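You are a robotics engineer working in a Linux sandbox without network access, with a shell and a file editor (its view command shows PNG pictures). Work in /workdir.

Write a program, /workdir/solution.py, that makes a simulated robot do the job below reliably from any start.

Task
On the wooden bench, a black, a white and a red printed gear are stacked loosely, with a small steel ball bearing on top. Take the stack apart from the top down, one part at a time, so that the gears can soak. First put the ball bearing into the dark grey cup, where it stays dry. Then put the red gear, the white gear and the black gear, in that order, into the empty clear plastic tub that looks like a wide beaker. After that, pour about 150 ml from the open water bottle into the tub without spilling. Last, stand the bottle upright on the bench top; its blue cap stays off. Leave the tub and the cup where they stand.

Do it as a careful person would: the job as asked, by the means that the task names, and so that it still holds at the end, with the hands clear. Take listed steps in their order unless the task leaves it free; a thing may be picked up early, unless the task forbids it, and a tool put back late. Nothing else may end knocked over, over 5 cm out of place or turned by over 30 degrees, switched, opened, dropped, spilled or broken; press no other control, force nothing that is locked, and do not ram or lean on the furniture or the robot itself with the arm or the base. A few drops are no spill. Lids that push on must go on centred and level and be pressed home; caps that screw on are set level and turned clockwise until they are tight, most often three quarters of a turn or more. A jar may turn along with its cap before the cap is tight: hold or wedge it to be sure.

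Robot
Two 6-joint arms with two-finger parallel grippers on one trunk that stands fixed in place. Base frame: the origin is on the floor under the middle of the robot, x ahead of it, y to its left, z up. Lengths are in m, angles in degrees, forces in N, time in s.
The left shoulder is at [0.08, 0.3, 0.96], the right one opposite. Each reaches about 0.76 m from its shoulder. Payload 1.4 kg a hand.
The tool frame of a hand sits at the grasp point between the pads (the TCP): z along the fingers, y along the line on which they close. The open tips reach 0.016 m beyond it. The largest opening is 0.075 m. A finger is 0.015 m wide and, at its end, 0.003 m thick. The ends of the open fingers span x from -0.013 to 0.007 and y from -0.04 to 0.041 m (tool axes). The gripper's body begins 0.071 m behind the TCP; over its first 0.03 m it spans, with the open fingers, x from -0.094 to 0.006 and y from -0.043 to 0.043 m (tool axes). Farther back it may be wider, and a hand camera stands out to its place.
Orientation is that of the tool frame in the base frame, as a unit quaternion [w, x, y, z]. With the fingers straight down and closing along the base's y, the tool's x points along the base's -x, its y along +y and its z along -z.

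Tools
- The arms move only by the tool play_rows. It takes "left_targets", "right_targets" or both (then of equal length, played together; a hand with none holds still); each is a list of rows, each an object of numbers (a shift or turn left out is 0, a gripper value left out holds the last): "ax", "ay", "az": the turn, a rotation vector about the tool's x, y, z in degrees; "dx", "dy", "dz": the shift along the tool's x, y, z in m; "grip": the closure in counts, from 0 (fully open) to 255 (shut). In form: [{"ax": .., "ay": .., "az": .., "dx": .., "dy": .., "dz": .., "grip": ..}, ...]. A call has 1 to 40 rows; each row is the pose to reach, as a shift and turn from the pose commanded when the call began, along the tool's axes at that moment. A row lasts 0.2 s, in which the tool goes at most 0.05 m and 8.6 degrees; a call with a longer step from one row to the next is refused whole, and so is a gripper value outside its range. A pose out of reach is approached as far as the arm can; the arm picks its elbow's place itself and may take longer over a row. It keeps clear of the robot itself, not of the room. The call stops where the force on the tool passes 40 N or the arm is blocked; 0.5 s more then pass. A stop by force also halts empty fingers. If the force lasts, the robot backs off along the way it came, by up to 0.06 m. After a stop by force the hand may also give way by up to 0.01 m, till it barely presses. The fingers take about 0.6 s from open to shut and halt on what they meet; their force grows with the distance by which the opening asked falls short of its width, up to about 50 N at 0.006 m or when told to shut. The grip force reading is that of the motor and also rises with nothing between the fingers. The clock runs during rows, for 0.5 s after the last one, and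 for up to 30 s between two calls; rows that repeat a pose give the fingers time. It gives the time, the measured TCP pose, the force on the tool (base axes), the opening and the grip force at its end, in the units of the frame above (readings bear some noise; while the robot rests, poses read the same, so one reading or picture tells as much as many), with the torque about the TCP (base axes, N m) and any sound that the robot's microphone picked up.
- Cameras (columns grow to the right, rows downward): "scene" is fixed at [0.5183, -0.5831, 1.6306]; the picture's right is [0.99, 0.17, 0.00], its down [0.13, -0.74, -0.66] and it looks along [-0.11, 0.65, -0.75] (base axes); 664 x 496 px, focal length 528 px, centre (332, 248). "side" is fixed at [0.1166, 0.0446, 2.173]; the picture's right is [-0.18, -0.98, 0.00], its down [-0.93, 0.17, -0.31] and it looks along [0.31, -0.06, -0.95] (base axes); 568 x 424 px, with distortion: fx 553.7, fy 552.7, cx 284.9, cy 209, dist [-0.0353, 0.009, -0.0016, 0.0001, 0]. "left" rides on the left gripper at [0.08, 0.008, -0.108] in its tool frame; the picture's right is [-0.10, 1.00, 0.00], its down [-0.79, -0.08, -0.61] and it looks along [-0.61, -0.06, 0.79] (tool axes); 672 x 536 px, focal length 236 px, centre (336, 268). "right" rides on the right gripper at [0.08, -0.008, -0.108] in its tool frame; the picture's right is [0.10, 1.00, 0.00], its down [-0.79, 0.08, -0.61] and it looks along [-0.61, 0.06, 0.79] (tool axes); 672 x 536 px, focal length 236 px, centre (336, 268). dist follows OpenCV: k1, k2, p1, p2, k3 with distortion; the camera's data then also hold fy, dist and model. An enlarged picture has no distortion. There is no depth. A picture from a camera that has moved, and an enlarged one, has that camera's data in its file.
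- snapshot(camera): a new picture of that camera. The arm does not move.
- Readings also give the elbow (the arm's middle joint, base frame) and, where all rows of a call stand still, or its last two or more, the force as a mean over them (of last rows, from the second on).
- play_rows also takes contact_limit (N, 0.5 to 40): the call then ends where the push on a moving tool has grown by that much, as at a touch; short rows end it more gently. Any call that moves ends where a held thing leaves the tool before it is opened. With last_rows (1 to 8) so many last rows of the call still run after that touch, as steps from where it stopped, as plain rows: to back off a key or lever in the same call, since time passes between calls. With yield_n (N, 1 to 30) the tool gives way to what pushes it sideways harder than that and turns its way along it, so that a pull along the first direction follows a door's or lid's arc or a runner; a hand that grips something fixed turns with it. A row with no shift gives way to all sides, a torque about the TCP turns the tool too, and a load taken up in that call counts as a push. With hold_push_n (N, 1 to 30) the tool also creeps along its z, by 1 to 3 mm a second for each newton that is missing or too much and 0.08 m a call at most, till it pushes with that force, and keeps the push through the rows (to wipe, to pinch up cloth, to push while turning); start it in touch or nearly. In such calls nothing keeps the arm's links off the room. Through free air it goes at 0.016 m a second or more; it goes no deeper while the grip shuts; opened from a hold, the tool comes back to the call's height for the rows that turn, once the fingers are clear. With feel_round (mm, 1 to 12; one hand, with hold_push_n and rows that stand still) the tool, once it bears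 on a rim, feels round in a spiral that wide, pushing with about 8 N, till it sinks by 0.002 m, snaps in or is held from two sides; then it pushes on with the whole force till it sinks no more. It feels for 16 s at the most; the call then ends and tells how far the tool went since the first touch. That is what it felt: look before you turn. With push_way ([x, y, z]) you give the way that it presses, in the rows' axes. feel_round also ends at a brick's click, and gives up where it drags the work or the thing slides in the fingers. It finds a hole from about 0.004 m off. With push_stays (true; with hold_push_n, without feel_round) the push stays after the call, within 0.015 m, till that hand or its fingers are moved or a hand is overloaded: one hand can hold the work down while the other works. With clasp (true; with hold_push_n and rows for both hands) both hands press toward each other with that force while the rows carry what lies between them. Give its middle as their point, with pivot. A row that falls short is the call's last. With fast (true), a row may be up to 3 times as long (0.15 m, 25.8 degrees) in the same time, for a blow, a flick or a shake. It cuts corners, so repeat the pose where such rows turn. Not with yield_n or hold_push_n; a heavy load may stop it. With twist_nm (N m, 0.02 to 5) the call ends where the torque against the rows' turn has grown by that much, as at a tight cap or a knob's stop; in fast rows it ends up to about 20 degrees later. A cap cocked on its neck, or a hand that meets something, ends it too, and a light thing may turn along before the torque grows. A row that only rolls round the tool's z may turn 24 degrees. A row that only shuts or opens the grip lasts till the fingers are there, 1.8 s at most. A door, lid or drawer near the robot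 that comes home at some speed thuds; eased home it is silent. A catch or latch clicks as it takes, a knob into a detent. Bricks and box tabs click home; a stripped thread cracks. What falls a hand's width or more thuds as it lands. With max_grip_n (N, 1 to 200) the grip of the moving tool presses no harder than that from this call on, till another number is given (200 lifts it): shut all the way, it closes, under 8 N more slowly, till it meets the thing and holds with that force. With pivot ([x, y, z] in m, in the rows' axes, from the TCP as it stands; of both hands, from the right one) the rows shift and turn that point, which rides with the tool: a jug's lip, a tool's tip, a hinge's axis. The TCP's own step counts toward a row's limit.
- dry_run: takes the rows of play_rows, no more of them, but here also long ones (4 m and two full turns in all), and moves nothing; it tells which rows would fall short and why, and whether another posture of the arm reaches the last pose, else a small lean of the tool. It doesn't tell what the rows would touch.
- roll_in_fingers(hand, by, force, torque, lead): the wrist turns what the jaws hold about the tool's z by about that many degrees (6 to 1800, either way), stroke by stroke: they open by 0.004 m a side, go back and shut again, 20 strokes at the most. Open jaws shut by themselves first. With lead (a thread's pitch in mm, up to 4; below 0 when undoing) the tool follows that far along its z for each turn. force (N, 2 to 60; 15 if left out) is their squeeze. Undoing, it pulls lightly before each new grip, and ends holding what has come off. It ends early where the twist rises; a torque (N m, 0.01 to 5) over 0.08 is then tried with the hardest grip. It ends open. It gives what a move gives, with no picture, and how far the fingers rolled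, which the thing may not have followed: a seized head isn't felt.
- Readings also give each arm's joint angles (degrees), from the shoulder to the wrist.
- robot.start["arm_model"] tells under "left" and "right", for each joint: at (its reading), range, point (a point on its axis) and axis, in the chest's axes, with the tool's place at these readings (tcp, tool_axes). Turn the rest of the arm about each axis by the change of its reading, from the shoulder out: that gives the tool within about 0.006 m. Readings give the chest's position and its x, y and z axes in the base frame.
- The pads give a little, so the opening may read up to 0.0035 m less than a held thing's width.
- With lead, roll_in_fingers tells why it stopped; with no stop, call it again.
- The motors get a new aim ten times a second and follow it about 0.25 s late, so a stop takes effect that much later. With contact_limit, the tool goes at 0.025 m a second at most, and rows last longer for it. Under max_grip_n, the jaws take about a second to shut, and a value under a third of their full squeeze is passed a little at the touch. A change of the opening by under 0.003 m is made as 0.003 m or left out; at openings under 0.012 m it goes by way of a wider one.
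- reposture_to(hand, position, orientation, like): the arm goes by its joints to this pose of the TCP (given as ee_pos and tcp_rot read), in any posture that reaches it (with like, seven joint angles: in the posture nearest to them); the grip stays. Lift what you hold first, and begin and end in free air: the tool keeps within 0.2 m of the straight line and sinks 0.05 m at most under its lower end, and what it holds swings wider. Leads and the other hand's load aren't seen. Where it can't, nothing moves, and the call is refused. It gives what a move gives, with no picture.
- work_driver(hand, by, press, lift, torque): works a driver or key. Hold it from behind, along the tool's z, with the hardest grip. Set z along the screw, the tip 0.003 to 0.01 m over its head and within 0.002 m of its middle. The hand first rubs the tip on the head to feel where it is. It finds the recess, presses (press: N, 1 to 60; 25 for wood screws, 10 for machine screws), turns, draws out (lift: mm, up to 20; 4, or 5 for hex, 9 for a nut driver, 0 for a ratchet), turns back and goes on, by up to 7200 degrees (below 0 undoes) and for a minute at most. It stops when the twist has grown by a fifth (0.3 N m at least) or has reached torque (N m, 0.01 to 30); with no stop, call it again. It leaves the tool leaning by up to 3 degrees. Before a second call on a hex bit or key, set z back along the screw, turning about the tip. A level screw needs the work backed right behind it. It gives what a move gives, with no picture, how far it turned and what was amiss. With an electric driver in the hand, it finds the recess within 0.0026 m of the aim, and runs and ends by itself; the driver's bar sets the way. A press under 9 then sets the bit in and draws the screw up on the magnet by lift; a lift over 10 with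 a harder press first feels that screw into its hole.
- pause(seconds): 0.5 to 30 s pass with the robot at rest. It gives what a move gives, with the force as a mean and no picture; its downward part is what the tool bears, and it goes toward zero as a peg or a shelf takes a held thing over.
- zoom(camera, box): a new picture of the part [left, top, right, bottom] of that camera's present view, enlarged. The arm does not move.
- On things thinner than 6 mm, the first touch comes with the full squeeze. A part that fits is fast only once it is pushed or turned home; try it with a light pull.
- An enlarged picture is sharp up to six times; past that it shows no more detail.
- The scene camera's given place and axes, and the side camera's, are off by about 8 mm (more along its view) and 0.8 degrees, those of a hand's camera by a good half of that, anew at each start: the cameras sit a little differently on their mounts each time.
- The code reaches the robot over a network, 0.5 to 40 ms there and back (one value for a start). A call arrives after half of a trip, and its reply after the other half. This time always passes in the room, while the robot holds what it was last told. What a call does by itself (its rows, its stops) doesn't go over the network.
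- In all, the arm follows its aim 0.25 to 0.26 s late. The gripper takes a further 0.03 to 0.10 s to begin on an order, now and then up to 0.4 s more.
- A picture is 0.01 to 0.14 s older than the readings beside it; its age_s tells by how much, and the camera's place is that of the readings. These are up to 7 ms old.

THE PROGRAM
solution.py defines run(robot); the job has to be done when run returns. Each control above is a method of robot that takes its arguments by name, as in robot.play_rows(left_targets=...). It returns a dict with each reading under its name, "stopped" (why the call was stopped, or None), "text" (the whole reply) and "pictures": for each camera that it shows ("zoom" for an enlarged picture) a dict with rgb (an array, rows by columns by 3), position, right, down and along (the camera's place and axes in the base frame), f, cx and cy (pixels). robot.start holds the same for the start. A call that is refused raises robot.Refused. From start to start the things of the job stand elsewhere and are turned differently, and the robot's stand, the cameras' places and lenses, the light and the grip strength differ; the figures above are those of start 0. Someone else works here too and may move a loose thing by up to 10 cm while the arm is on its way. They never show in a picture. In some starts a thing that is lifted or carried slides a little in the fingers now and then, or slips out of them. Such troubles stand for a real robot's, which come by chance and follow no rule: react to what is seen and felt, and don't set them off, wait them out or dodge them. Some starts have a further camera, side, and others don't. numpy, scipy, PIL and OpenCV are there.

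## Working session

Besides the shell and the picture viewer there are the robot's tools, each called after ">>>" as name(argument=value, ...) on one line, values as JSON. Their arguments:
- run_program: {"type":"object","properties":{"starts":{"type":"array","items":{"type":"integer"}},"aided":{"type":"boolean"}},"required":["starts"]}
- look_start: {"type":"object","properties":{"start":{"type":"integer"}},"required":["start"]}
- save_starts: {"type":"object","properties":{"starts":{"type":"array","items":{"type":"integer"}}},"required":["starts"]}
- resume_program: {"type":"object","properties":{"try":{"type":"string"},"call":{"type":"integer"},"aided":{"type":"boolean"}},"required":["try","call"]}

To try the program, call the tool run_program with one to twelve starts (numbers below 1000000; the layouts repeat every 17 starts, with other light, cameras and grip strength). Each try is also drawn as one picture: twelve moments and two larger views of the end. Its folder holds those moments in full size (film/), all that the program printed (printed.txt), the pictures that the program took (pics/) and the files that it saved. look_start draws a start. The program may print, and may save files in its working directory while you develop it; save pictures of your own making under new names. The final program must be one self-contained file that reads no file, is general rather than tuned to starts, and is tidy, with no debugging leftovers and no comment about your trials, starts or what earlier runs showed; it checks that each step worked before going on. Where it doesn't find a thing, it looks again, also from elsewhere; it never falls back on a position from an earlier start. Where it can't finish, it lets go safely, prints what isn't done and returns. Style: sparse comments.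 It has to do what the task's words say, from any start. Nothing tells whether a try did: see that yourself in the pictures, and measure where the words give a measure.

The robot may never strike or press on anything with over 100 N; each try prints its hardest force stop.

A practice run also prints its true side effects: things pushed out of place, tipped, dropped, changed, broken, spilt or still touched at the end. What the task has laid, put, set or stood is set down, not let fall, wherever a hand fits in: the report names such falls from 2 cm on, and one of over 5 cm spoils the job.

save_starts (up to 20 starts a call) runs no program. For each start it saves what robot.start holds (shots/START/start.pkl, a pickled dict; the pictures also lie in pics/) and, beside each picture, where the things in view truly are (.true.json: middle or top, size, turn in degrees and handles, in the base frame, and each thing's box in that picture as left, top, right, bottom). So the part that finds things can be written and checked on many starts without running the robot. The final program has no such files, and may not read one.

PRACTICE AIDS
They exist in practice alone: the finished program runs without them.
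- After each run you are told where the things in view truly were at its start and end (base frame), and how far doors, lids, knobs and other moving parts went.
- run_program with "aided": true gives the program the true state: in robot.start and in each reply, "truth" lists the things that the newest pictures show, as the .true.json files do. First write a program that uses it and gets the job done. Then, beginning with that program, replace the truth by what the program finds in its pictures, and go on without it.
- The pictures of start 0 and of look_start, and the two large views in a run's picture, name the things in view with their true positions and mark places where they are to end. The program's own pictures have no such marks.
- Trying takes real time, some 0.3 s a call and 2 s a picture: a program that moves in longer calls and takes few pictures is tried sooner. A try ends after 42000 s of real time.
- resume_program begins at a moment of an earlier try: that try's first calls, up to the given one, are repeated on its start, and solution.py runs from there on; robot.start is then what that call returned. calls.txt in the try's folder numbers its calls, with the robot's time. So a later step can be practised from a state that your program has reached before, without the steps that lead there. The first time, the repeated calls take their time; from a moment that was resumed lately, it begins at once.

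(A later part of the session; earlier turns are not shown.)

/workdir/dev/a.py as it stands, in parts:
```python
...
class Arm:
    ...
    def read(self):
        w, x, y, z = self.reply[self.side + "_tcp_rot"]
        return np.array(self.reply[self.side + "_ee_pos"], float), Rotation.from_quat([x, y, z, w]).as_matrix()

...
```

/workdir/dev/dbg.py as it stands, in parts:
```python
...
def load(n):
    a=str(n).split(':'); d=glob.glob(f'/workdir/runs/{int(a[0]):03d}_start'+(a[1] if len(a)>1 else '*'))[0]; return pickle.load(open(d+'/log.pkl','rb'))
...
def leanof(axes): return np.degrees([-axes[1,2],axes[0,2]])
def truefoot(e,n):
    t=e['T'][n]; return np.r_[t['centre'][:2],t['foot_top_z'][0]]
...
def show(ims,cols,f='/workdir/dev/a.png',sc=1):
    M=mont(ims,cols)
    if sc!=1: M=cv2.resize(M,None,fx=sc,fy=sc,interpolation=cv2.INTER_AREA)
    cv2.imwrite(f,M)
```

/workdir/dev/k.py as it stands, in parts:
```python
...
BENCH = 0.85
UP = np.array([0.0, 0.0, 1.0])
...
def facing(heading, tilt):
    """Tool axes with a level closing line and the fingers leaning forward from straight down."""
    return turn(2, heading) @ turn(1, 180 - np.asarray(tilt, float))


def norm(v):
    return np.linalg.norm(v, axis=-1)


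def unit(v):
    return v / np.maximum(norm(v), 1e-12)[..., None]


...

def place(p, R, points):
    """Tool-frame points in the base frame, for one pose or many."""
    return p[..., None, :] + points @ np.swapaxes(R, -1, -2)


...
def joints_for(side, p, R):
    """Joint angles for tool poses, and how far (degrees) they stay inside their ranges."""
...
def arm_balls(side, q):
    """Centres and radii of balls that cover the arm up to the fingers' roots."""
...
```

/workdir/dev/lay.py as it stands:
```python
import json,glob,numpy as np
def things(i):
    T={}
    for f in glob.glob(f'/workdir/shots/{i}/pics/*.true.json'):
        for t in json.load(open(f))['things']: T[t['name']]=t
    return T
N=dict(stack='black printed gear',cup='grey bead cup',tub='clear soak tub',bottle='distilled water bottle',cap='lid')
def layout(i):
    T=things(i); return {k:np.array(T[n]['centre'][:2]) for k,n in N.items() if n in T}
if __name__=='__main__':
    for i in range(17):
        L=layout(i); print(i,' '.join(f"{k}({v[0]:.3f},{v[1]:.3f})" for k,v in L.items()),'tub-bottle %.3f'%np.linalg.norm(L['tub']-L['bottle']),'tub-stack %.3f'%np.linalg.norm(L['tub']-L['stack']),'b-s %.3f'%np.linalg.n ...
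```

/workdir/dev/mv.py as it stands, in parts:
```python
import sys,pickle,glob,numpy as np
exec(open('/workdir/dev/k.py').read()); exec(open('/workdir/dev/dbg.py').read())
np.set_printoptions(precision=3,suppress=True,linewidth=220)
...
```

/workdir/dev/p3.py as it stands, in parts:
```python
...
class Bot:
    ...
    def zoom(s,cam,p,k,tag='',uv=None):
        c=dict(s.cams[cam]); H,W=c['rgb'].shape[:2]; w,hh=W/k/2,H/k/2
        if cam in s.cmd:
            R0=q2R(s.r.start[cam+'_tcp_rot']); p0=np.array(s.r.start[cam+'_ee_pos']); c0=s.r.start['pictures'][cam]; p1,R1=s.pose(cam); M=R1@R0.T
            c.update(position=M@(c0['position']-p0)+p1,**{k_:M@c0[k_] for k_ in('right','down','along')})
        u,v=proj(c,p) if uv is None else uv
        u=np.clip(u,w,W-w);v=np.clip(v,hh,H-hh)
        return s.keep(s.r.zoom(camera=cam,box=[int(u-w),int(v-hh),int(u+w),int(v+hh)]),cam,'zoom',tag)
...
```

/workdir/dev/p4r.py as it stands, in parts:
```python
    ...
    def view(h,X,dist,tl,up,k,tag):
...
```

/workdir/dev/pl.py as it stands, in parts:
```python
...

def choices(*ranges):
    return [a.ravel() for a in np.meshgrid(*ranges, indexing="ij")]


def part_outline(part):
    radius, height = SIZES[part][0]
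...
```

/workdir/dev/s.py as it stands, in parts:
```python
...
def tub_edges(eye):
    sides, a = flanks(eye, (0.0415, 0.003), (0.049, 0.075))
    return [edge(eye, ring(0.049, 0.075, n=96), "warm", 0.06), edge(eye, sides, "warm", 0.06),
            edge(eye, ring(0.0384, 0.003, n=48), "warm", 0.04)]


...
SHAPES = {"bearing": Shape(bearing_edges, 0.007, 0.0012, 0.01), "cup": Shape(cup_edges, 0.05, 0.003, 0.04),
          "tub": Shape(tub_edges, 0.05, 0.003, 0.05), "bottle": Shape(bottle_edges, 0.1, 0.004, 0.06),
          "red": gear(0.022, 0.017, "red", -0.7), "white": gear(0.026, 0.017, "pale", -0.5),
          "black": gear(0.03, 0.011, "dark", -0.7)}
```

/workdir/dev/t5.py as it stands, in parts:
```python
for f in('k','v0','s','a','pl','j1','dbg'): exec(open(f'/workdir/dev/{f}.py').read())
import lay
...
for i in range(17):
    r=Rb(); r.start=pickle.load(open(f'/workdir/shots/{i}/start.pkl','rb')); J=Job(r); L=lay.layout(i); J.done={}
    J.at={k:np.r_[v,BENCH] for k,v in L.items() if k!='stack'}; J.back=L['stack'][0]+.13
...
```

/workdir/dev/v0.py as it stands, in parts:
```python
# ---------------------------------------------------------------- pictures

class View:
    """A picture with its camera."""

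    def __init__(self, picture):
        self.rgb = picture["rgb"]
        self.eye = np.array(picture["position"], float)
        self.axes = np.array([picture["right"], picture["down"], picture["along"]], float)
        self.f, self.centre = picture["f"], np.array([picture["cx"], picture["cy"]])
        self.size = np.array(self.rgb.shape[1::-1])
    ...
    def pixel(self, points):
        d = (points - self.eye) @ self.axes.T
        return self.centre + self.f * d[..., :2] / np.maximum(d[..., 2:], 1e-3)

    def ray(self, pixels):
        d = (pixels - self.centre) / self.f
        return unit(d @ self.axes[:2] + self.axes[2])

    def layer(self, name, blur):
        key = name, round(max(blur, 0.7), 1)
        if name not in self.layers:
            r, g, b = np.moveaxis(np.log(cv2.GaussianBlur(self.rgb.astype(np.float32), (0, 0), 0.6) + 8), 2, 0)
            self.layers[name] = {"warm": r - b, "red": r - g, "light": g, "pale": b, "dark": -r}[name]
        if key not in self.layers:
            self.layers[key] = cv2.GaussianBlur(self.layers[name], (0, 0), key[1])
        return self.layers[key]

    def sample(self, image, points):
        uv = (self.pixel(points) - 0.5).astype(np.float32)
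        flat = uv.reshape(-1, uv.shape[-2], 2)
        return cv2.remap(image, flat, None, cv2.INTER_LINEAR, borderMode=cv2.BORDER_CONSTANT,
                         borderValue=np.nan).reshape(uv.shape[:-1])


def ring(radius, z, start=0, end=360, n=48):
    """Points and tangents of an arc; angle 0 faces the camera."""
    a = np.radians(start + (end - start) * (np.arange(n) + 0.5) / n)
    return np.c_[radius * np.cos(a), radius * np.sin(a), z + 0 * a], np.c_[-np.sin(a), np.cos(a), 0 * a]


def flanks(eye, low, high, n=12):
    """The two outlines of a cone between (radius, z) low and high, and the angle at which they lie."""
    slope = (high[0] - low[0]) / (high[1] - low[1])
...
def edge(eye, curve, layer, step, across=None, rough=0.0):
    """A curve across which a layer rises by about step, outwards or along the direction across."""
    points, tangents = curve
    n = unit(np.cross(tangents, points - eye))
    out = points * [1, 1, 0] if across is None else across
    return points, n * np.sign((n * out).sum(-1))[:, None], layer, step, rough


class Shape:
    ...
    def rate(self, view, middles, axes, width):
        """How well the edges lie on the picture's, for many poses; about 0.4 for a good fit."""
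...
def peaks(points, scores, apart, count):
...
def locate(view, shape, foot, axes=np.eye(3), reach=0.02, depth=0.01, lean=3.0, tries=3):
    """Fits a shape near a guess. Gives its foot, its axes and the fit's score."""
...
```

View /workdir/dev/a.png

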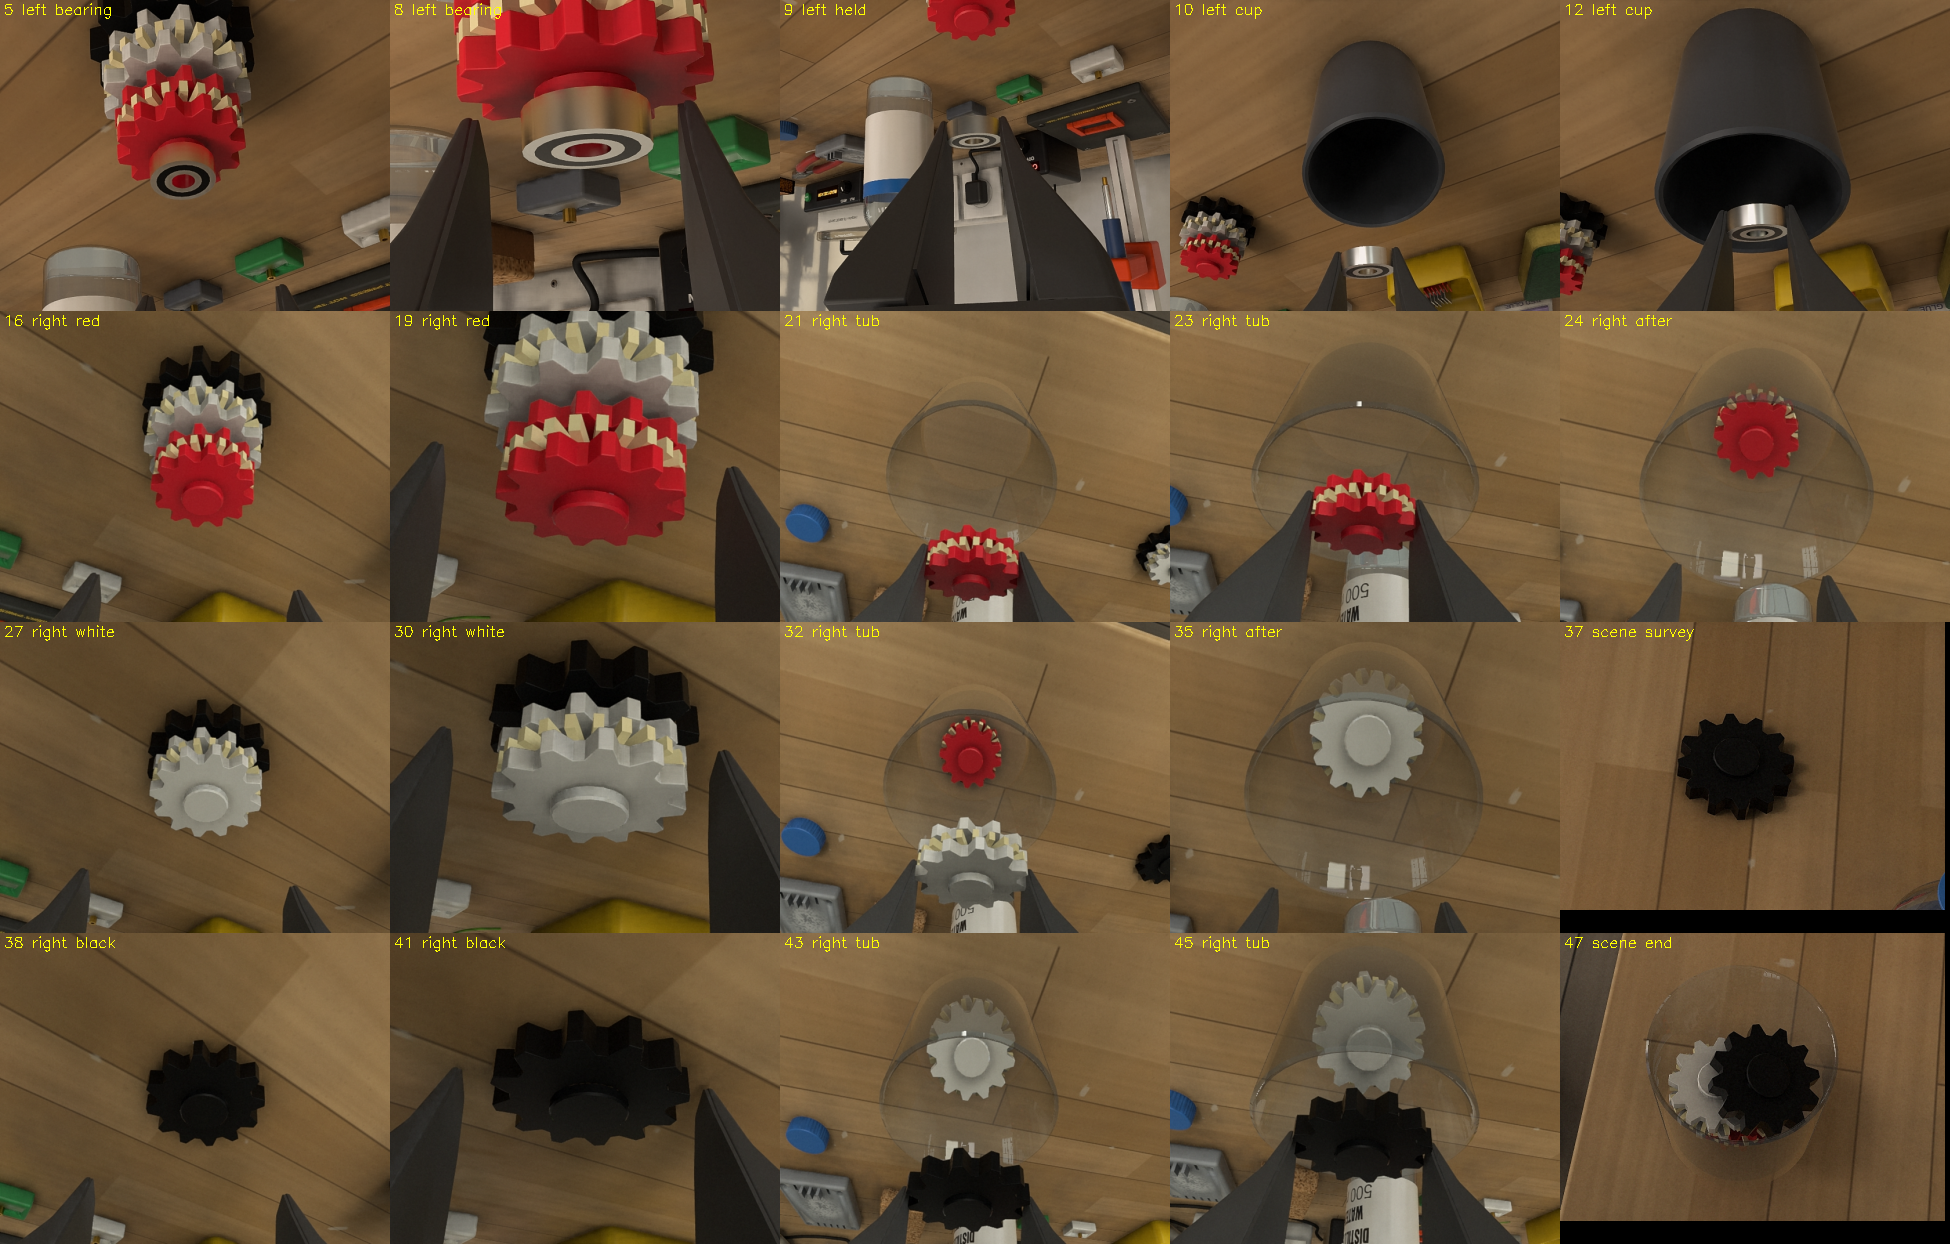

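```bash
cd /workdir; cat >> dev/v0.py <<'E'


def search(view, shape, z, count=3):
    """The likeliest feet of a shape that stands at this height anywhere on the front of the bench."""
    feet, scores = [], []
    for x, y in zip(*choices((0.36, 0.57), np.arange(-0.48, 0.4, 0.16))):
        grain = max(shape.grain, 1.2 * norm(view.eye - [x + 0.1, y + 0.08, z]) / view.f)
        tile = np.c_[(*choices(np.arange(x, x + 0.21, grain), np.arange(y, y + 0.16, grain), [z]),)]
        uv = view.pixel(tile + shape.middle * UP)
        tile = tile[((uv > 0) & (uv < view.size)).all(-1)]
        if len(tile):
            feet.append(tile)
            scores.append(shape.rate(view, tile + shape.middle * UP, np.eye(3)[None], 0.7 * grain))
    if not feet:
        return []
    feet, scores = np.concatenate(feet), np.concatenate(scores)
    return [feet[i] for i in peaks(feet, scores, shape.size / 2, count)]
E
python3 - <<'E'
p='/workdir/dev/pl.py'; s=open(p).read()
c='''def choices(*ranges):
    return [a.ravel() for a in np.meshgrid(*ranges, indexing="ij")]


'''
s=s.replace(c,''); open(p,'w').write(s)
p='/workdir/dev/k.py'; s=open(p).read(); s=s.replace("def place(",c+"def place("); open(p,'w').write(s)
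E
cat > dev/t9.py <<'E'
for f in('k','v0','s','dbg'): exec(open(f'/workdir/dev/{f}.py').read())
import lay
Z=dict(cup=0,tub=0,bottle=0,black=0,white=.014,red=.034,bearing=.054)
names=sys.argv[1:] or Z
for i in range(20):
    st=pickle.load(open(f'/workdir/shots/{i}/start.pkl','rb')); v=View(st['pictures']['scene']); L=lay.layout(i); out='%2d '%i; t0=time.time()
    for n in names:
        t=np.r_[L.get(n,L['stack']),BENCH+Z[n]]; c=search(v,SHAPES[n],t[2],4)
        fits=[locate(v,SHAPES[n],f,reach=.005,depth=.005,lean=.5,tries=1) for f in c]
        ok=[norm(f-t)<.035 for f in c]; k=ok.index(True) if any(ok) else -1
        out+='| %s %2d %3.0f/%2.0f '%(n[:3],k,100*fits[k][2] if k>=0 else 0,100*max([f[2] for f,o in zip(fits,ok) if not o]+[0]))
    print(out,'%.1fs'%(time.time()-t0))
E
cd dev; python3 t9.py
```

```text
 0 | cup  0  41/33 | tub  0  48/37 | bot  0  46/14 | bla  1  32/42 | whi  0  39/28 | red  0  32/13 | bea -1   0/22  4.2s
 1 | cup -1   0/42 | tub -1   0/47 | bot  0  28/11 | bla  3  42/41 | whi  1  27/23 | red  1  31/32 | bea  2  19/22  4.4s
 2 | cup  0  37/24 | tub -1   0/30 | bot  0  38/13 | bla  1  36/43 | whi  1  24/27 | red  0  28/10 | bea -1   0/21  4.3s
 3 | cup  0  43/22 | tub -1   0/35 | bot  0  35/15 | bla  1  32/33 | whi  0  33/28 | red  0  33/16 | bea  2  27/29  4.4s
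 4 | cup  0  44/20 | tub -1   0/39 | bot  0  20/14 | bla  3  29/40 | whi  0  42/29 | red  0  35/15 | bea -1   0/22  4.2s
 5 | cup  0  33/23 | tub -1   0/33 | bot  0  31/13 | bla  1  35/36 | whi  2  26/26 | red  0  26/10 | bea -1   0/19  3.9s
 6 | cup  0  35/25 | tub -1   0/38 | bot  0  32/16 | bla  0  44/39 | whi -1   0/26 | red  0  28/18 | bea -1   0/25  4.1s
 7 | cup  0  39/27 | tub -1   0/39 | bot  0  33/14 | bla  1  34/33 | whi -1   0/26 | red  0  31/17 | bea -1   0/18  4.0s
 8 | cup  0  33/23 | tub  0  38/32 | bot  0  25/15 | bla  0  39/30 | whi -1   0/28 | red  0  26/10 | bea  2  14/17  4.2s
 9 | cup  0  33/20 | tub  1  37/43 | bot  0  21/15 | bla  0  35/31 | whi -1   0/29 | red  0  29/16 | bea -1   0/24  3.9s
10 | cup  0  39/24 | tub  1  45/48 | bot  0  33/14 | bla  0  46/42 | whi -1   0/32 | red  0  32/19 | bea -1   0/28  4.5s
11 | cup  0  24/25 | tub  0  48/31 | bot  0  38/15 | bla  1  37/40 | whi  0  32/29 | red  0  30/17 | bea  0  32/27  4.1s
12 | cup  0  26/24 | tub  1  34/32 | bot  0  37/15 | bla  1  30/34 | whi  0  37/32 | red  0  36/ 0 | bea  0  36/29  4.4s
13 | cup  0  36/28 | tub -1   0/45 | bot  0  29/13 | bla  0  43/37 | whi -1   0/30 | red  1  27/29 | bea -1   0/26  4.6s
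14 | cup  0  29/22 | tub  0  38/30 | bot  0  33/13 | bla  0  43/37 | whi -1   0/27 | red  0  26/10 | bea  0  27/14  5.0s
15 | cup  0  44/26 | tub  0  43/34 | bot  0  31/18 | bla  1  34/36 | whi  0  35/26 | red  0  35/16 | bea  1  23/25  4.0s
16 | cup  0  37/26 | tub  2  32/33 | bot  0  39/13 | bla  1  31/40 | whi  0  39/26 | red  0  34/11 | bea -1   0/23  4.4s
17 | cup  0  39/26 | tub  0  43/35 | bot  0  33/10 | bla  0  39/31 | whi  1  28/27 | red  0  33/11 | bea  1  23/23  4.0s
18 | cup  0  41/16 | tub -1   0/30 | bot  0  27/13 | bla  1  39/38 | whi  0  31/25 | red  0  33/33 | bea  1  26/23  4.1s
19 | cup  0  40/30 | tub -1   0/35 | bot  0  43/14 | bla  1  32/36 | whi  0  40/24 | red  0  31/14 | bea -1   0/25  4.5s
```

```bash
cd /workdir/dev; cat > t10.py <<'E'
for f in('k','v0','s','dbg'): exec(open(f'/workdir/dev/{f}.py').read())
import lay
def boxfoot(i,v,name,h):
    T={t['name']:t for t in json.load(open(glob.glob(f'/workdir/shots/{i}/pics/*scene.true.json')[0]))['things']}
    if name not in T or 'box' not in T[name]: return None
    b=np.array(T[name]['box']); d=v.ray((b[:2]+b[2:])/2); z=T[name]['centre'][2]; return np.r_[(v.eye+d*(z-v.eye[2])/d[2])[:2],T[name]['foot_top_z'][0]]-np.r_[T[name]['centre'][:2],T[name]['foot_top_z'][0]]
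if __name__=='__main__':
  ims=[]
  for i in range(20):
    st=pickle.load(open(f'/workdir/shots/{i}/start.pkl','rb')); v=View(st['pictures']['scene']); L=lay.layout(i)
    off=boxfoot(i,v,'white printed gear',0)
    W,Rd,G=v.layer('warm',1),v.layer('red',1),v.layer('light',1)
    P=np.c_[(*choices(L['stack'][0]+np.arange(-.08,.1,.01),np.arange(-.3,.4,.01),[BENCH]),)][None]; w,r=v.sample(W,P)[0],v.sample(Rd,P)[0]; k=w>.45
    t=np.r_[L['tub'],BENCH]+off; P=(t+np.c_[(*choices(np.arange(-.02,.021,.004),np.arange(-.02,.021,.004),[0.005]),)])[None]
    print(i,(off*1000).round(),'wood warm',np.percentile(w[k],[10,50,90]).round(2),'red',np.percentile(r[k],[10,50,90]).round(2),'tub %.2f %.2f'%(np.nanmedian(v.sample(W,P)),np.nanmedian(v.sample(Rd,P))))
    u,vv=v.pixel(t+.04*UP).astype(int); m=np.median(w[k]); im=np.clip((W-m+.4)/.55*255,0,255).astype(np.uint8); im=np.pad(im,80)[vv+10:vv+150,u+10:u+150]; c=np.pad(v.rgb[...,::-1],((80,80),(80,80),(0,0)))[vv+10:vv+150,u+10:u+150]
    ims.append(cv2.resize(np.hstack([c,cv2.cvtColor(im,cv2.COLOR_GRAY2BGR)]),None,fx=1.4,fy=1.4))
  show(ims,5)
E
python3 t10.py
```

```text
0 [ -8. -16.   0.] wood warm [0.58 0.68 0.73] red [0.23 0.27 0.29] tub 0.55 0.22
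1 [-4. 25.  0.] wood warm [0.49 0.54 0.58] red [0.18 0.2  0.21] tub 0.35 0.12
2 [ 14. -15.   0.] wood warm [0.52 0.61 0.65] red [0.19 0.22 0.23] tub 0.27 0.10
3 [-3.  1.  0.] wood warm [0.55 0.63 0.69] red [0.21 0.24 0.27] tub 0.50 0.19
4 [-5. 11.  0.] wood warm [0.53 0.62 0.67] red [0.2  0.23 0.25] tub 0.48 0.19
5 [20. -6.  0.] wood warm [0.49 0.56 0.64] red [0.2  0.23 0.25] tub 0.45 0.18
6 [16.  7.  0.] wood warm [0.48 0.53 0.59] red [0.2  0.21 0.24] tub 0.40 0.16
7 [ 2. -3.  0.] wood warm [0.46 0.5  0.54] red [0.17 0.18 0.2 ] tub 0.37 0.13
8 [-0. 20.  0.] wood warm [0.52 0.59 0.67] red [0.23 0.25 0.28] tub 0.51 0.21
9 [-17.   6.   0.] wood warm [0.48 0.54 0.6 ] red [0.19 0.21 0.23] tub 0.40 0.15
10 [-16.   8.   0.] wood warm [0.54 0.7  0.76] red [0.23 0.29 0.31] tub 0.51 0.21
11 [-11.  11.   0.] wood warm [0.53 0.65 0.71] red [0.22 0.26 0.28] tub 0.47 0.19
12 [21.  7.  0.] wood warm [0.53 0.63 0.68] red [0.21 0.25 0.27] tub 0.48 0.19
13 [-17.  -6.   0.] wood warm [0.48 0.54 0.6 ] red [0.19 0.21 0.23] tub 0.41 0.15
14 [17. 20.  0.] wood warm [0.48 0.54 0.61] red [0.2  0.22 0.24] tub 0.43 0.17
15 [ 2. 23.  0.] wood warm [0.56 0.68 0.73] red [0.24 0.28 0.3 ] tub 0.54 0.22
16 [  3. -15.   0.] wood warm [0.6  0.68 0.73] red [0.23 0.27 0.28] tub 0.55 0.22
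17 [9. 9. 0.] wood warm [0.52 0.59 0.65] red [0.22 0.24 0.26] tub 0.43 0.17
18 [-25.   2.   0.] wood warm [0.56 0.61 0.66] red [0.21 0.23 0.24] tub 0.45 0.16
19 [-28. -12.   0.] wood warm [0.58 0.66 0.7 ] red [0.23 0.25 0.27] tub 0.10 0.04
```

View /workdir/dev/a.png

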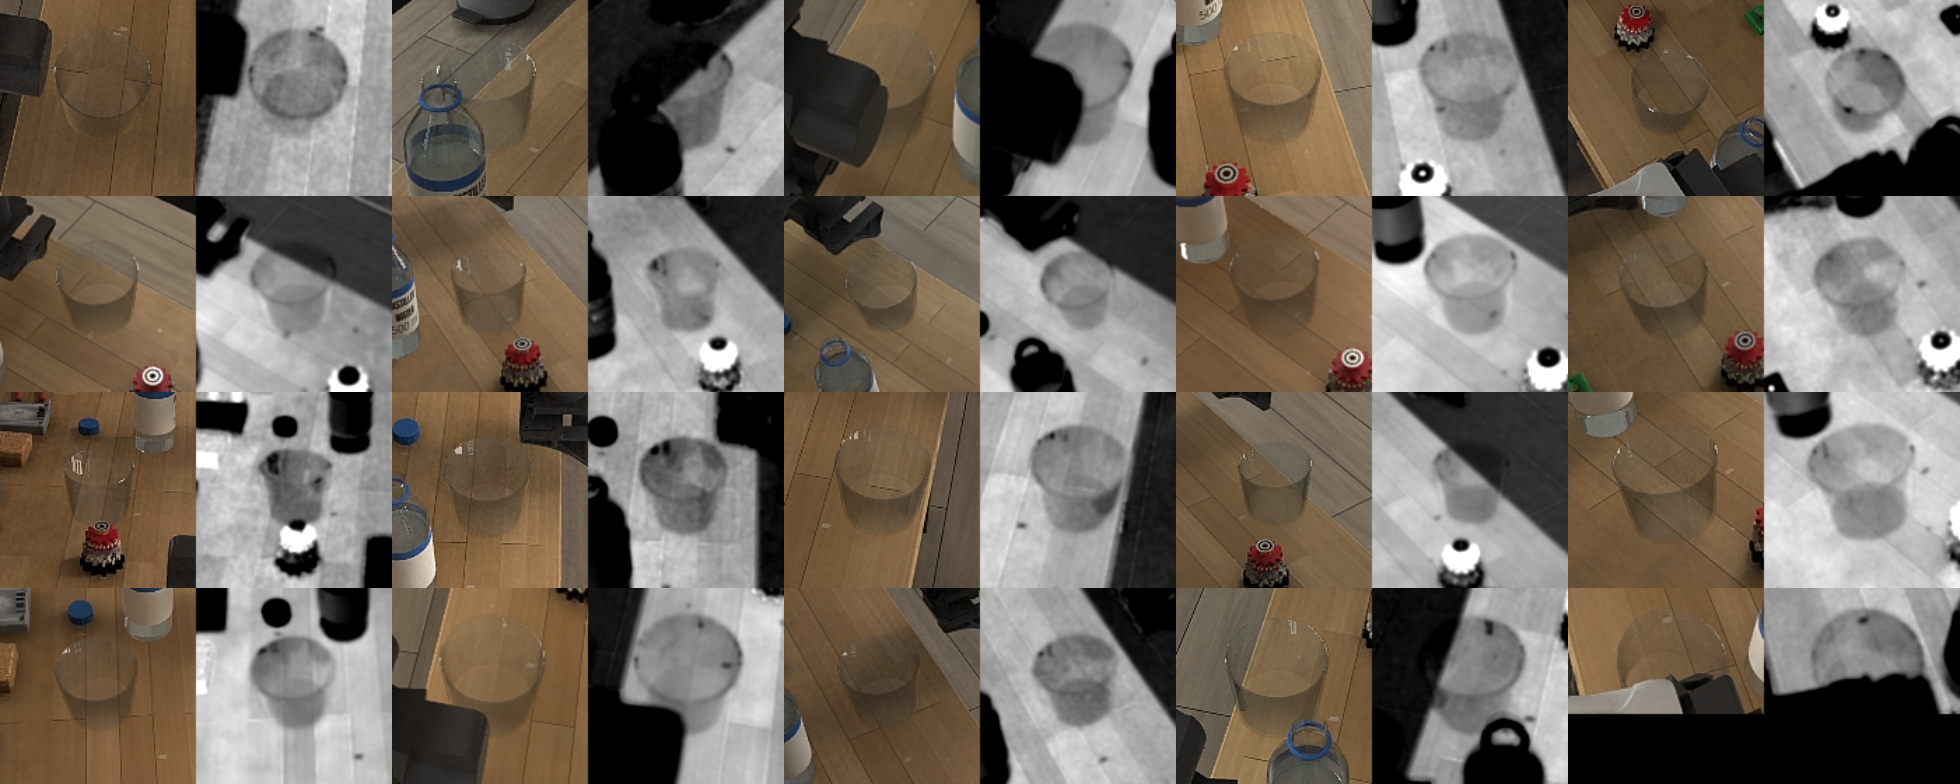

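```bash
cd /workdir/dev; python3 - <<'E'
p='v0.py'; s=open(p).read()
a=s.index("    def layer(self"); b=s.index("    def sample(self")
s=s[:a]+'''    def layer(self, name, blur):
        """A blurred log-colour channel. The layer haze is warm where wood shows, bare or through clear plastic."""
        key = name, round(max(blur, 0.7), 1)
        if not self.layers:
            r, g, b = np.moveaxis(np.log(smooth(self.rgb, 0.6) + 8), 2, 0)
            self.layers = {"warm": r - b, "red": r - g, "light": g, "pale": b, "dark": -r}
        if key not in self.layers and name == "haze":
            wood = self.wood()
            image = smooth(self.layers["warm"] * wood, key[1]) / np.maximum(smooth(wood, key[1]), 1e-3)
            self.layers[key] = np.where(wood, image, np.float32("nan"))
        elif key not in self.layers:
            self.layers[key] = smooth(self.layers[name], key[1])
        return self.layers[key]

    def wood(self):
        if "wood" not in self.layers:
            warm = self.layer("warm", 1.2)
            brown = np.abs(self.layer("red", 1.2) - 0.39 * warm) < 0.09
            usual = np.percentile(np.r_[warm[brown & (warm > 0.38)], 0.6], 65)
            mask = brown & (warm > 0.47 * usual) & (warm < 1.35 * usual)
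            self.layers["wood"] = ndimage.binary_erosion(mask, iterations=2, border_value=1)
        return self.layers["wood"]

'''+s[b:]
s=s.replace('''class View:''','''def smooth(image, sigma):
    return cv2.GaussianBlur(image.astype(np.float32), (0, 0), sigma)


class View:''')
open(p,'w').write(s)
p='s.py'; s=open(p).read()
s=s.replace('''n=96), "warm", 0.06), edge(eye, sides, "warm", 0.06)''','''n=96), "haze", 0.05), edge(eye, sides, "haze", 0.05)''').replace('n=48), "warm", 0.04)','n=48), "haze", 0.04)')
open(p,'w').write(s)
s=open('t9.py').read()
s=s.replace("import lay\n","import lay\nfrom t10 import boxfoot\n").replace("BENCH+Z[n]];","BENCH+Z[n]]+boxfoot(i,v,'white printed gear',0);").replace("<.035","<.02")
open('t9.py','w').write(s)
E
python3 t9.py cup tub bottle red
```

```text
 0 | cup  0  41/33 | tub  0  50/18 | bot  0  46/14 | red  0  32/33  2.6s
 1 | cup  0  42/22 | tub  0  15/14 | bot  0  28/11 | red  1  31/32  2.2s
 2 | cup  0  37/24 | tub  0  26/16 | bot  0  38/13 | red  0  28/10  2.0s
 3 | cup  0  43/22 | tub  0  29/19 | bot  0  35/15 | red  0  33/16  2.1s
 4 | cup  0  44/20 | tub  0  40/18 | bot  0  20/14 | red  0  35/35  2.4s
 5 | cup  0  33/23 | tub  0  26/15 | bot  0  31/13 | red  0  26/10  2.1s
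 6 | cup  0  35/25 | tub  0  29/29 | bot  0  32/16 | red  0  28/18  2.4s
 7 | cup  0  39/27 | tub  0  35/19 | bot  0  33/14 | red  0  31/17  2.4s
 8 | cup  0  33/23 | tub  0  40/13 | bot  0  25/14 | red  0  26/10  2.4s
 9 | cup  0  33/20 | tub  0  39/19 | bot  0  21/15 | red  0  29/16  2.0s
10 | cup  0  39/24 | tub  0  40/18 | bot  0  33/14 | red  0  32/29  2.4s
11 | cup  0  24/25 | tub  0  48/16 | bot  0  38/15 | red  0  30/17  2.0s
12 | cup  0  26/24 | tub  0  35/13 | bot  0  37/15 | red  0  36/36  2.0s
13 | cup  0  36/28 | tub  0  21/16 | bot  0  29/13 | red  0  29/18  2.3s
14 | cup  0  29/22 | tub  0  40/40 | bot  0  33/13 | red  0  26/26  2.3s
15 | cup  0  44/26 | tub  0  46/25 | bot  0  31/18 | red  0  35/35  2.1s
16 | cup  0  37/26 | tub  0  36/17 | bot  0  39/13 | red  0  34/35  2.4s
17 | cup  0  39/26 | tub  0  46/19 | bot  0  33/15 | red  0  33/34  2.1s
18 | cup  0  41/16 | tub  0  24/16 | bot  0  27/13 | red  0  33/33  2.1s
19 | cup  0  40/30 | tub  0  24/16 | bot  0  43/14 | red  0  31/14  2.1s
```

```bash
cd /workdir/dev
cat > t11.py <<'E'
for f in('k','v0','s','dbg'): exec(open(f'/workdir/dev/{f}.py').read())
import lay
for i in range(20):
    st=pickle.load(open(f'/workdir/shots/{i}/start.pkl','rb')); v=View(st['pictures']['scene']); L=lay.layout(i); out=''
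    for (x,y,z,h,t) in((.28,.4,1.0,10,20),(.22,.42,.98,30,15),(.25,.3,1.0,0,15)):
        m=1
        for side,s in(('left',1),('right',-1)):
            q,mg=joints_for(side,np.array([x,y*s,z]),facing(h*s,t)); b,r=arm_balls(side,q)
            for k,p in L.items():
                if k=='cap': continue
                d=unit(np.r_[p,.88]-v.eye); w=b-v.eye; m=min(m,(norm(w-(w@d)[:,None]*d)-r).min())
        out+=' %.3f(%.0f)'%(m,mg)
    uv=np.array([v.pixel(np.r_[p,.85]) for k,p in L.items() if k!='cap']); 
    print(i,v.eye.round(2),out,'edge px',int(np.minimum(uv,v.size-uv).min()),'side' in st['pictures'],np.round(st['left_ee_pos'],2),np.round(st['right_ee_pos'],2))
E
python3 t11.py
```

```text
0 [ 0.52 -0.58  1.63]  0.135(22) 0.197(20) 0.151(15) edge px 77 True [0.4  0.3  0.89] [ 0.31 -0.3   0.88]
1 [ 0.83 -0.57  1.45]  0.261(22) 0.315(20) 0.242(15) edge px 50 True [0.4  0.3  0.88] [ 0.39 -0.3   0.88]
2 [ 0.67 -0.58  1.54]  0.202(22) 0.263(20) 0.196(15) edge px 33 True [0.4  0.3  0.89] [ 0.4  -0.3   0.88]
3 [0.59 0.54 1.61]  0.228(22) 0.292(20) 0.174(15) edge px 58 True [0.4  0.3  0.89] [ 0.4  -0.3   0.88]
4 [ 0.26 -0.43  1.69]  0.114(22) 0.182(20) 0.083(15) edge px 122 True [0.4  0.3  0.89] [ 0.4  -0.3   0.88]
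5 [0.87 0.21 1.65]  0.298(22) 0.325(20) 0.233(15) edge px 126 True [0.39 0.3  0.89] [ 0.4  -0.3   0.88]
6 [0.91 0.88 1.69]  0.212(22) 0.253(20) 0.232(15) edge px 80 True [0.31 0.3  0.88] [ 0.4  -0.3   0.88]
7 [0.83 0.27 1.7 ]  0.307(22) 0.355(20) 0.266(15) edge px 121 True [0.4  0.3  0.89] [ 0.4  -0.3   0.88]
8 [0.92 0.32 1.64]  0.260(22) 0.292(20) 0.255(15) edge px 60 True [0.4  0.3  0.89] [ 0.31 -0.3   0.88]
9 [0.69 0.44 1.66]  0.163(22) 0.225(20) 0.153(15) edge px 52 True [0.31 0.3  0.88] [ 0.5  -0.3   0.87]
10 [0.42 1.01 1.62]  0.106(22) 0.136(20) 0.094(15) edge px 76 True [0.31 0.3  0.88] [ 0.31 -0.3   0.88]
11 [0.39 0.48 1.69]  0.127(22) 0.192(20) 0.060(15) edge px 19 True [0.39 0.3  0.89] [ 0.31 -0.3   0.88]
12 [0.41 0.51 1.69]  0.139(22) 0.207(20) 0.105(15) edge px 19 True [0.4  0.3  0.89] [ 0.31 -0.3   0.88]
13 [1.05 0.74 1.73]  0.366(22) 0.382(20) 0.318(15) edge px 89 True [0.4  0.3  0.89] [ 0.4  -0.3   0.88]
14 [0.97 0.45 1.51]  0.309(22) 0.364(20) 0.284(15) edge px 112 True [0.4  0.3  0.89] [ 0.4  -0.3   0.88]
15 [0.52 0.44 1.72]  0.241(22) 0.292(20) 0.196(15) edge px 58 True [0.4  0.3  0.89] [ 0.31 -0.3   0.88]
16 [ 0.58 -0.58  1.6 ]  0.191(22) 0.255(20) 0.180(15) edge px 10 True [0.4  0.3  0.89] [ 0.4  -0.3   0.88]
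17 [0.7  0.45 1.69]  0.252(22) 0.317(20) 0.212(15) edge px 61 True [0.4  0.3  0.89] [ 0.31 -0.3   0.88]
18 [ 0.57 -0.56  1.6 ]  0.175(22) 0.238(20) 0.135(15) edge px 0 True [0.4  0.3  0.88] [ 0.39 -0.3   0.88]
19 [ 0.32 -0.48  1.67]  0.108(22) 0.171(20) 0.051(15) edge px 20 True [0.4  0.3  0.89] [ 0.4  -0.3   0.88]
```

```bash
cd /workdir/dev; cat > t12.py <<'E'
for f in('k','v0','s','dbg'): exec(open(f'/workdir/dev/{f}.py').read())
N={'bearing':'ball bearing','red':'red printed gear','white':'white printed gear','black':'black printed gear','cup':'grey bead cup','tub':'clear soak tub','bottle':'distilled water bottle'}
for run in sys.argv[1:]:
  L=load(run)[0]; prev=None
  for i,e in enumerate(L):
    k=e['tag']
    if k in N and e['cam']!='scene':
        v=View(e['pic']); f0=truefoot(e,N[k])+([0,-.003,.008] if e['cam']=='left' else [0,.002,.002])
        f,A,s=locate(v,SHAPES[k],f0,reach=.012,depth=.012,lean=2); m=f+SHAPES[k].middle*(A[:,2]-UP)
        g=locate(v,SHAPES[k],f0+unit(np.cross(f0-v.eye,UP))*.05,reach=.012,depth=.012,lean=2)[2]
        print('\n%s %s'%(e['cam'][0],k) if k!=prev else '',end=' '); prev=k
        print('| %2.0f/%2.0f'%(100*s,100*g),'%3.0f%4.0f%4.0f'%tuple((m-truefoot(e,N[k]))*1000),'(%.0f %.0f)'%tuple(leanof(A)),end='')
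E
python3 t12.py 13:0 13:13
```

```text
l bearing | 48/ 1   2  -7   6 (-2 -0) | 48/ 1  -1  -5   5 (-1 -0) | 44/ 2  -1  -5   7 (-0 -0) | 37/ 2  -0  -4   5 (-0 0)
l cup | 41/41  -1   1   4 (1 0) | 38/ 3   0  -0   4 (-0 -0) | 40/ 4  -0  -1   3 (-0 -0)
r red | 41/ 3   0   3   3 (-3 2) | 43/ 3  -1   4  -0 (-1 3) | 46/ 2   2   2   1 (-0 2) | 47/ 3   1   2   3 (0 1)
r tub | 45/ 6   5   1   2 (2 -3) | 41/ 7   1  -0   2 (1 -2) | 43/ 7   0  -1   2 (0 -1)
r white | 54/16   0   5   2 (-1 4) | 54/13   1   5   2 (0 3) | 55/13   2   2   2 (-0 1) | 55/12   1   2   2 (-0 0)
r tub | 44/ 3   5   0   2 (1 -4) | 39/ 5   1  -1   2 (0 -2) | 39/ 7  -0  -2   2 (0 -1)
r black | 49/ 7   3   6   0 (3 1) | 50/ 6   2   4   1 (2 2) | 50/ 5   2   2   2 (-0 1) | 49/ 6   2   2   0 (-0 0)
r tub | 38/ 5   4  -0   2 (-1 -3) | 39/ 5   1   0   2 (0 -1) | 36/ 6   1   0   2 (0 -1)
l bearing | 43/ 2   3 -10  10 (-3 -1) | 47/ 1   1  -8  10 (-2 -1) | 37/ 3   1  -5  10 (-1 -0) | 28/ 2   0  -4   9 (-0 0)
l cup | 41/ 3  -0   0  11 (1 -0) | 38/ 3  -1   0  11 (0 -0) | 35/ 7  -1  -1  11 (-0 -0)
r red | 47/ 6   1   3   2 (-2 4) | 49/ 3   1   4   2 (-2 2) | 46/ 2   1   4   3 (-1 0) | 47/ 3   1   3   1 (-0 2)
r tub | 38/ 9   5  -0   2 (0 -2) | 38/ 7   3  -0   2 (0 -1) | 35/ 7   2  -0   2 (0 -0)
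r white | 56/12   1   3   1 (-2 3) | 58/11   2   4   1 (-1 2) | 57/10   2   3   2 (-1 1) | 55/13   3   2   1 (-0 -0)
r tub | 37/ 7   4  -0   1 (1 -1) | 35/ 6   2   1   2 (0 -1) | 36/ 6   1   1   2 (0 -0)
l black | 51/ 7   3 -12   8 (-3 1) | 52/ 7   2 -10   8 (-1 0) | 52/10   2  -6   8 (-1 0) | 51/13   1  -6   8 (-1 0)
l tub | 36/ 6   0  -7  12 (-2 -1) | 32/ 6  -2  -6  13 (-1 -1) | 16/ 5  -4  -8  14 (4 3)
```

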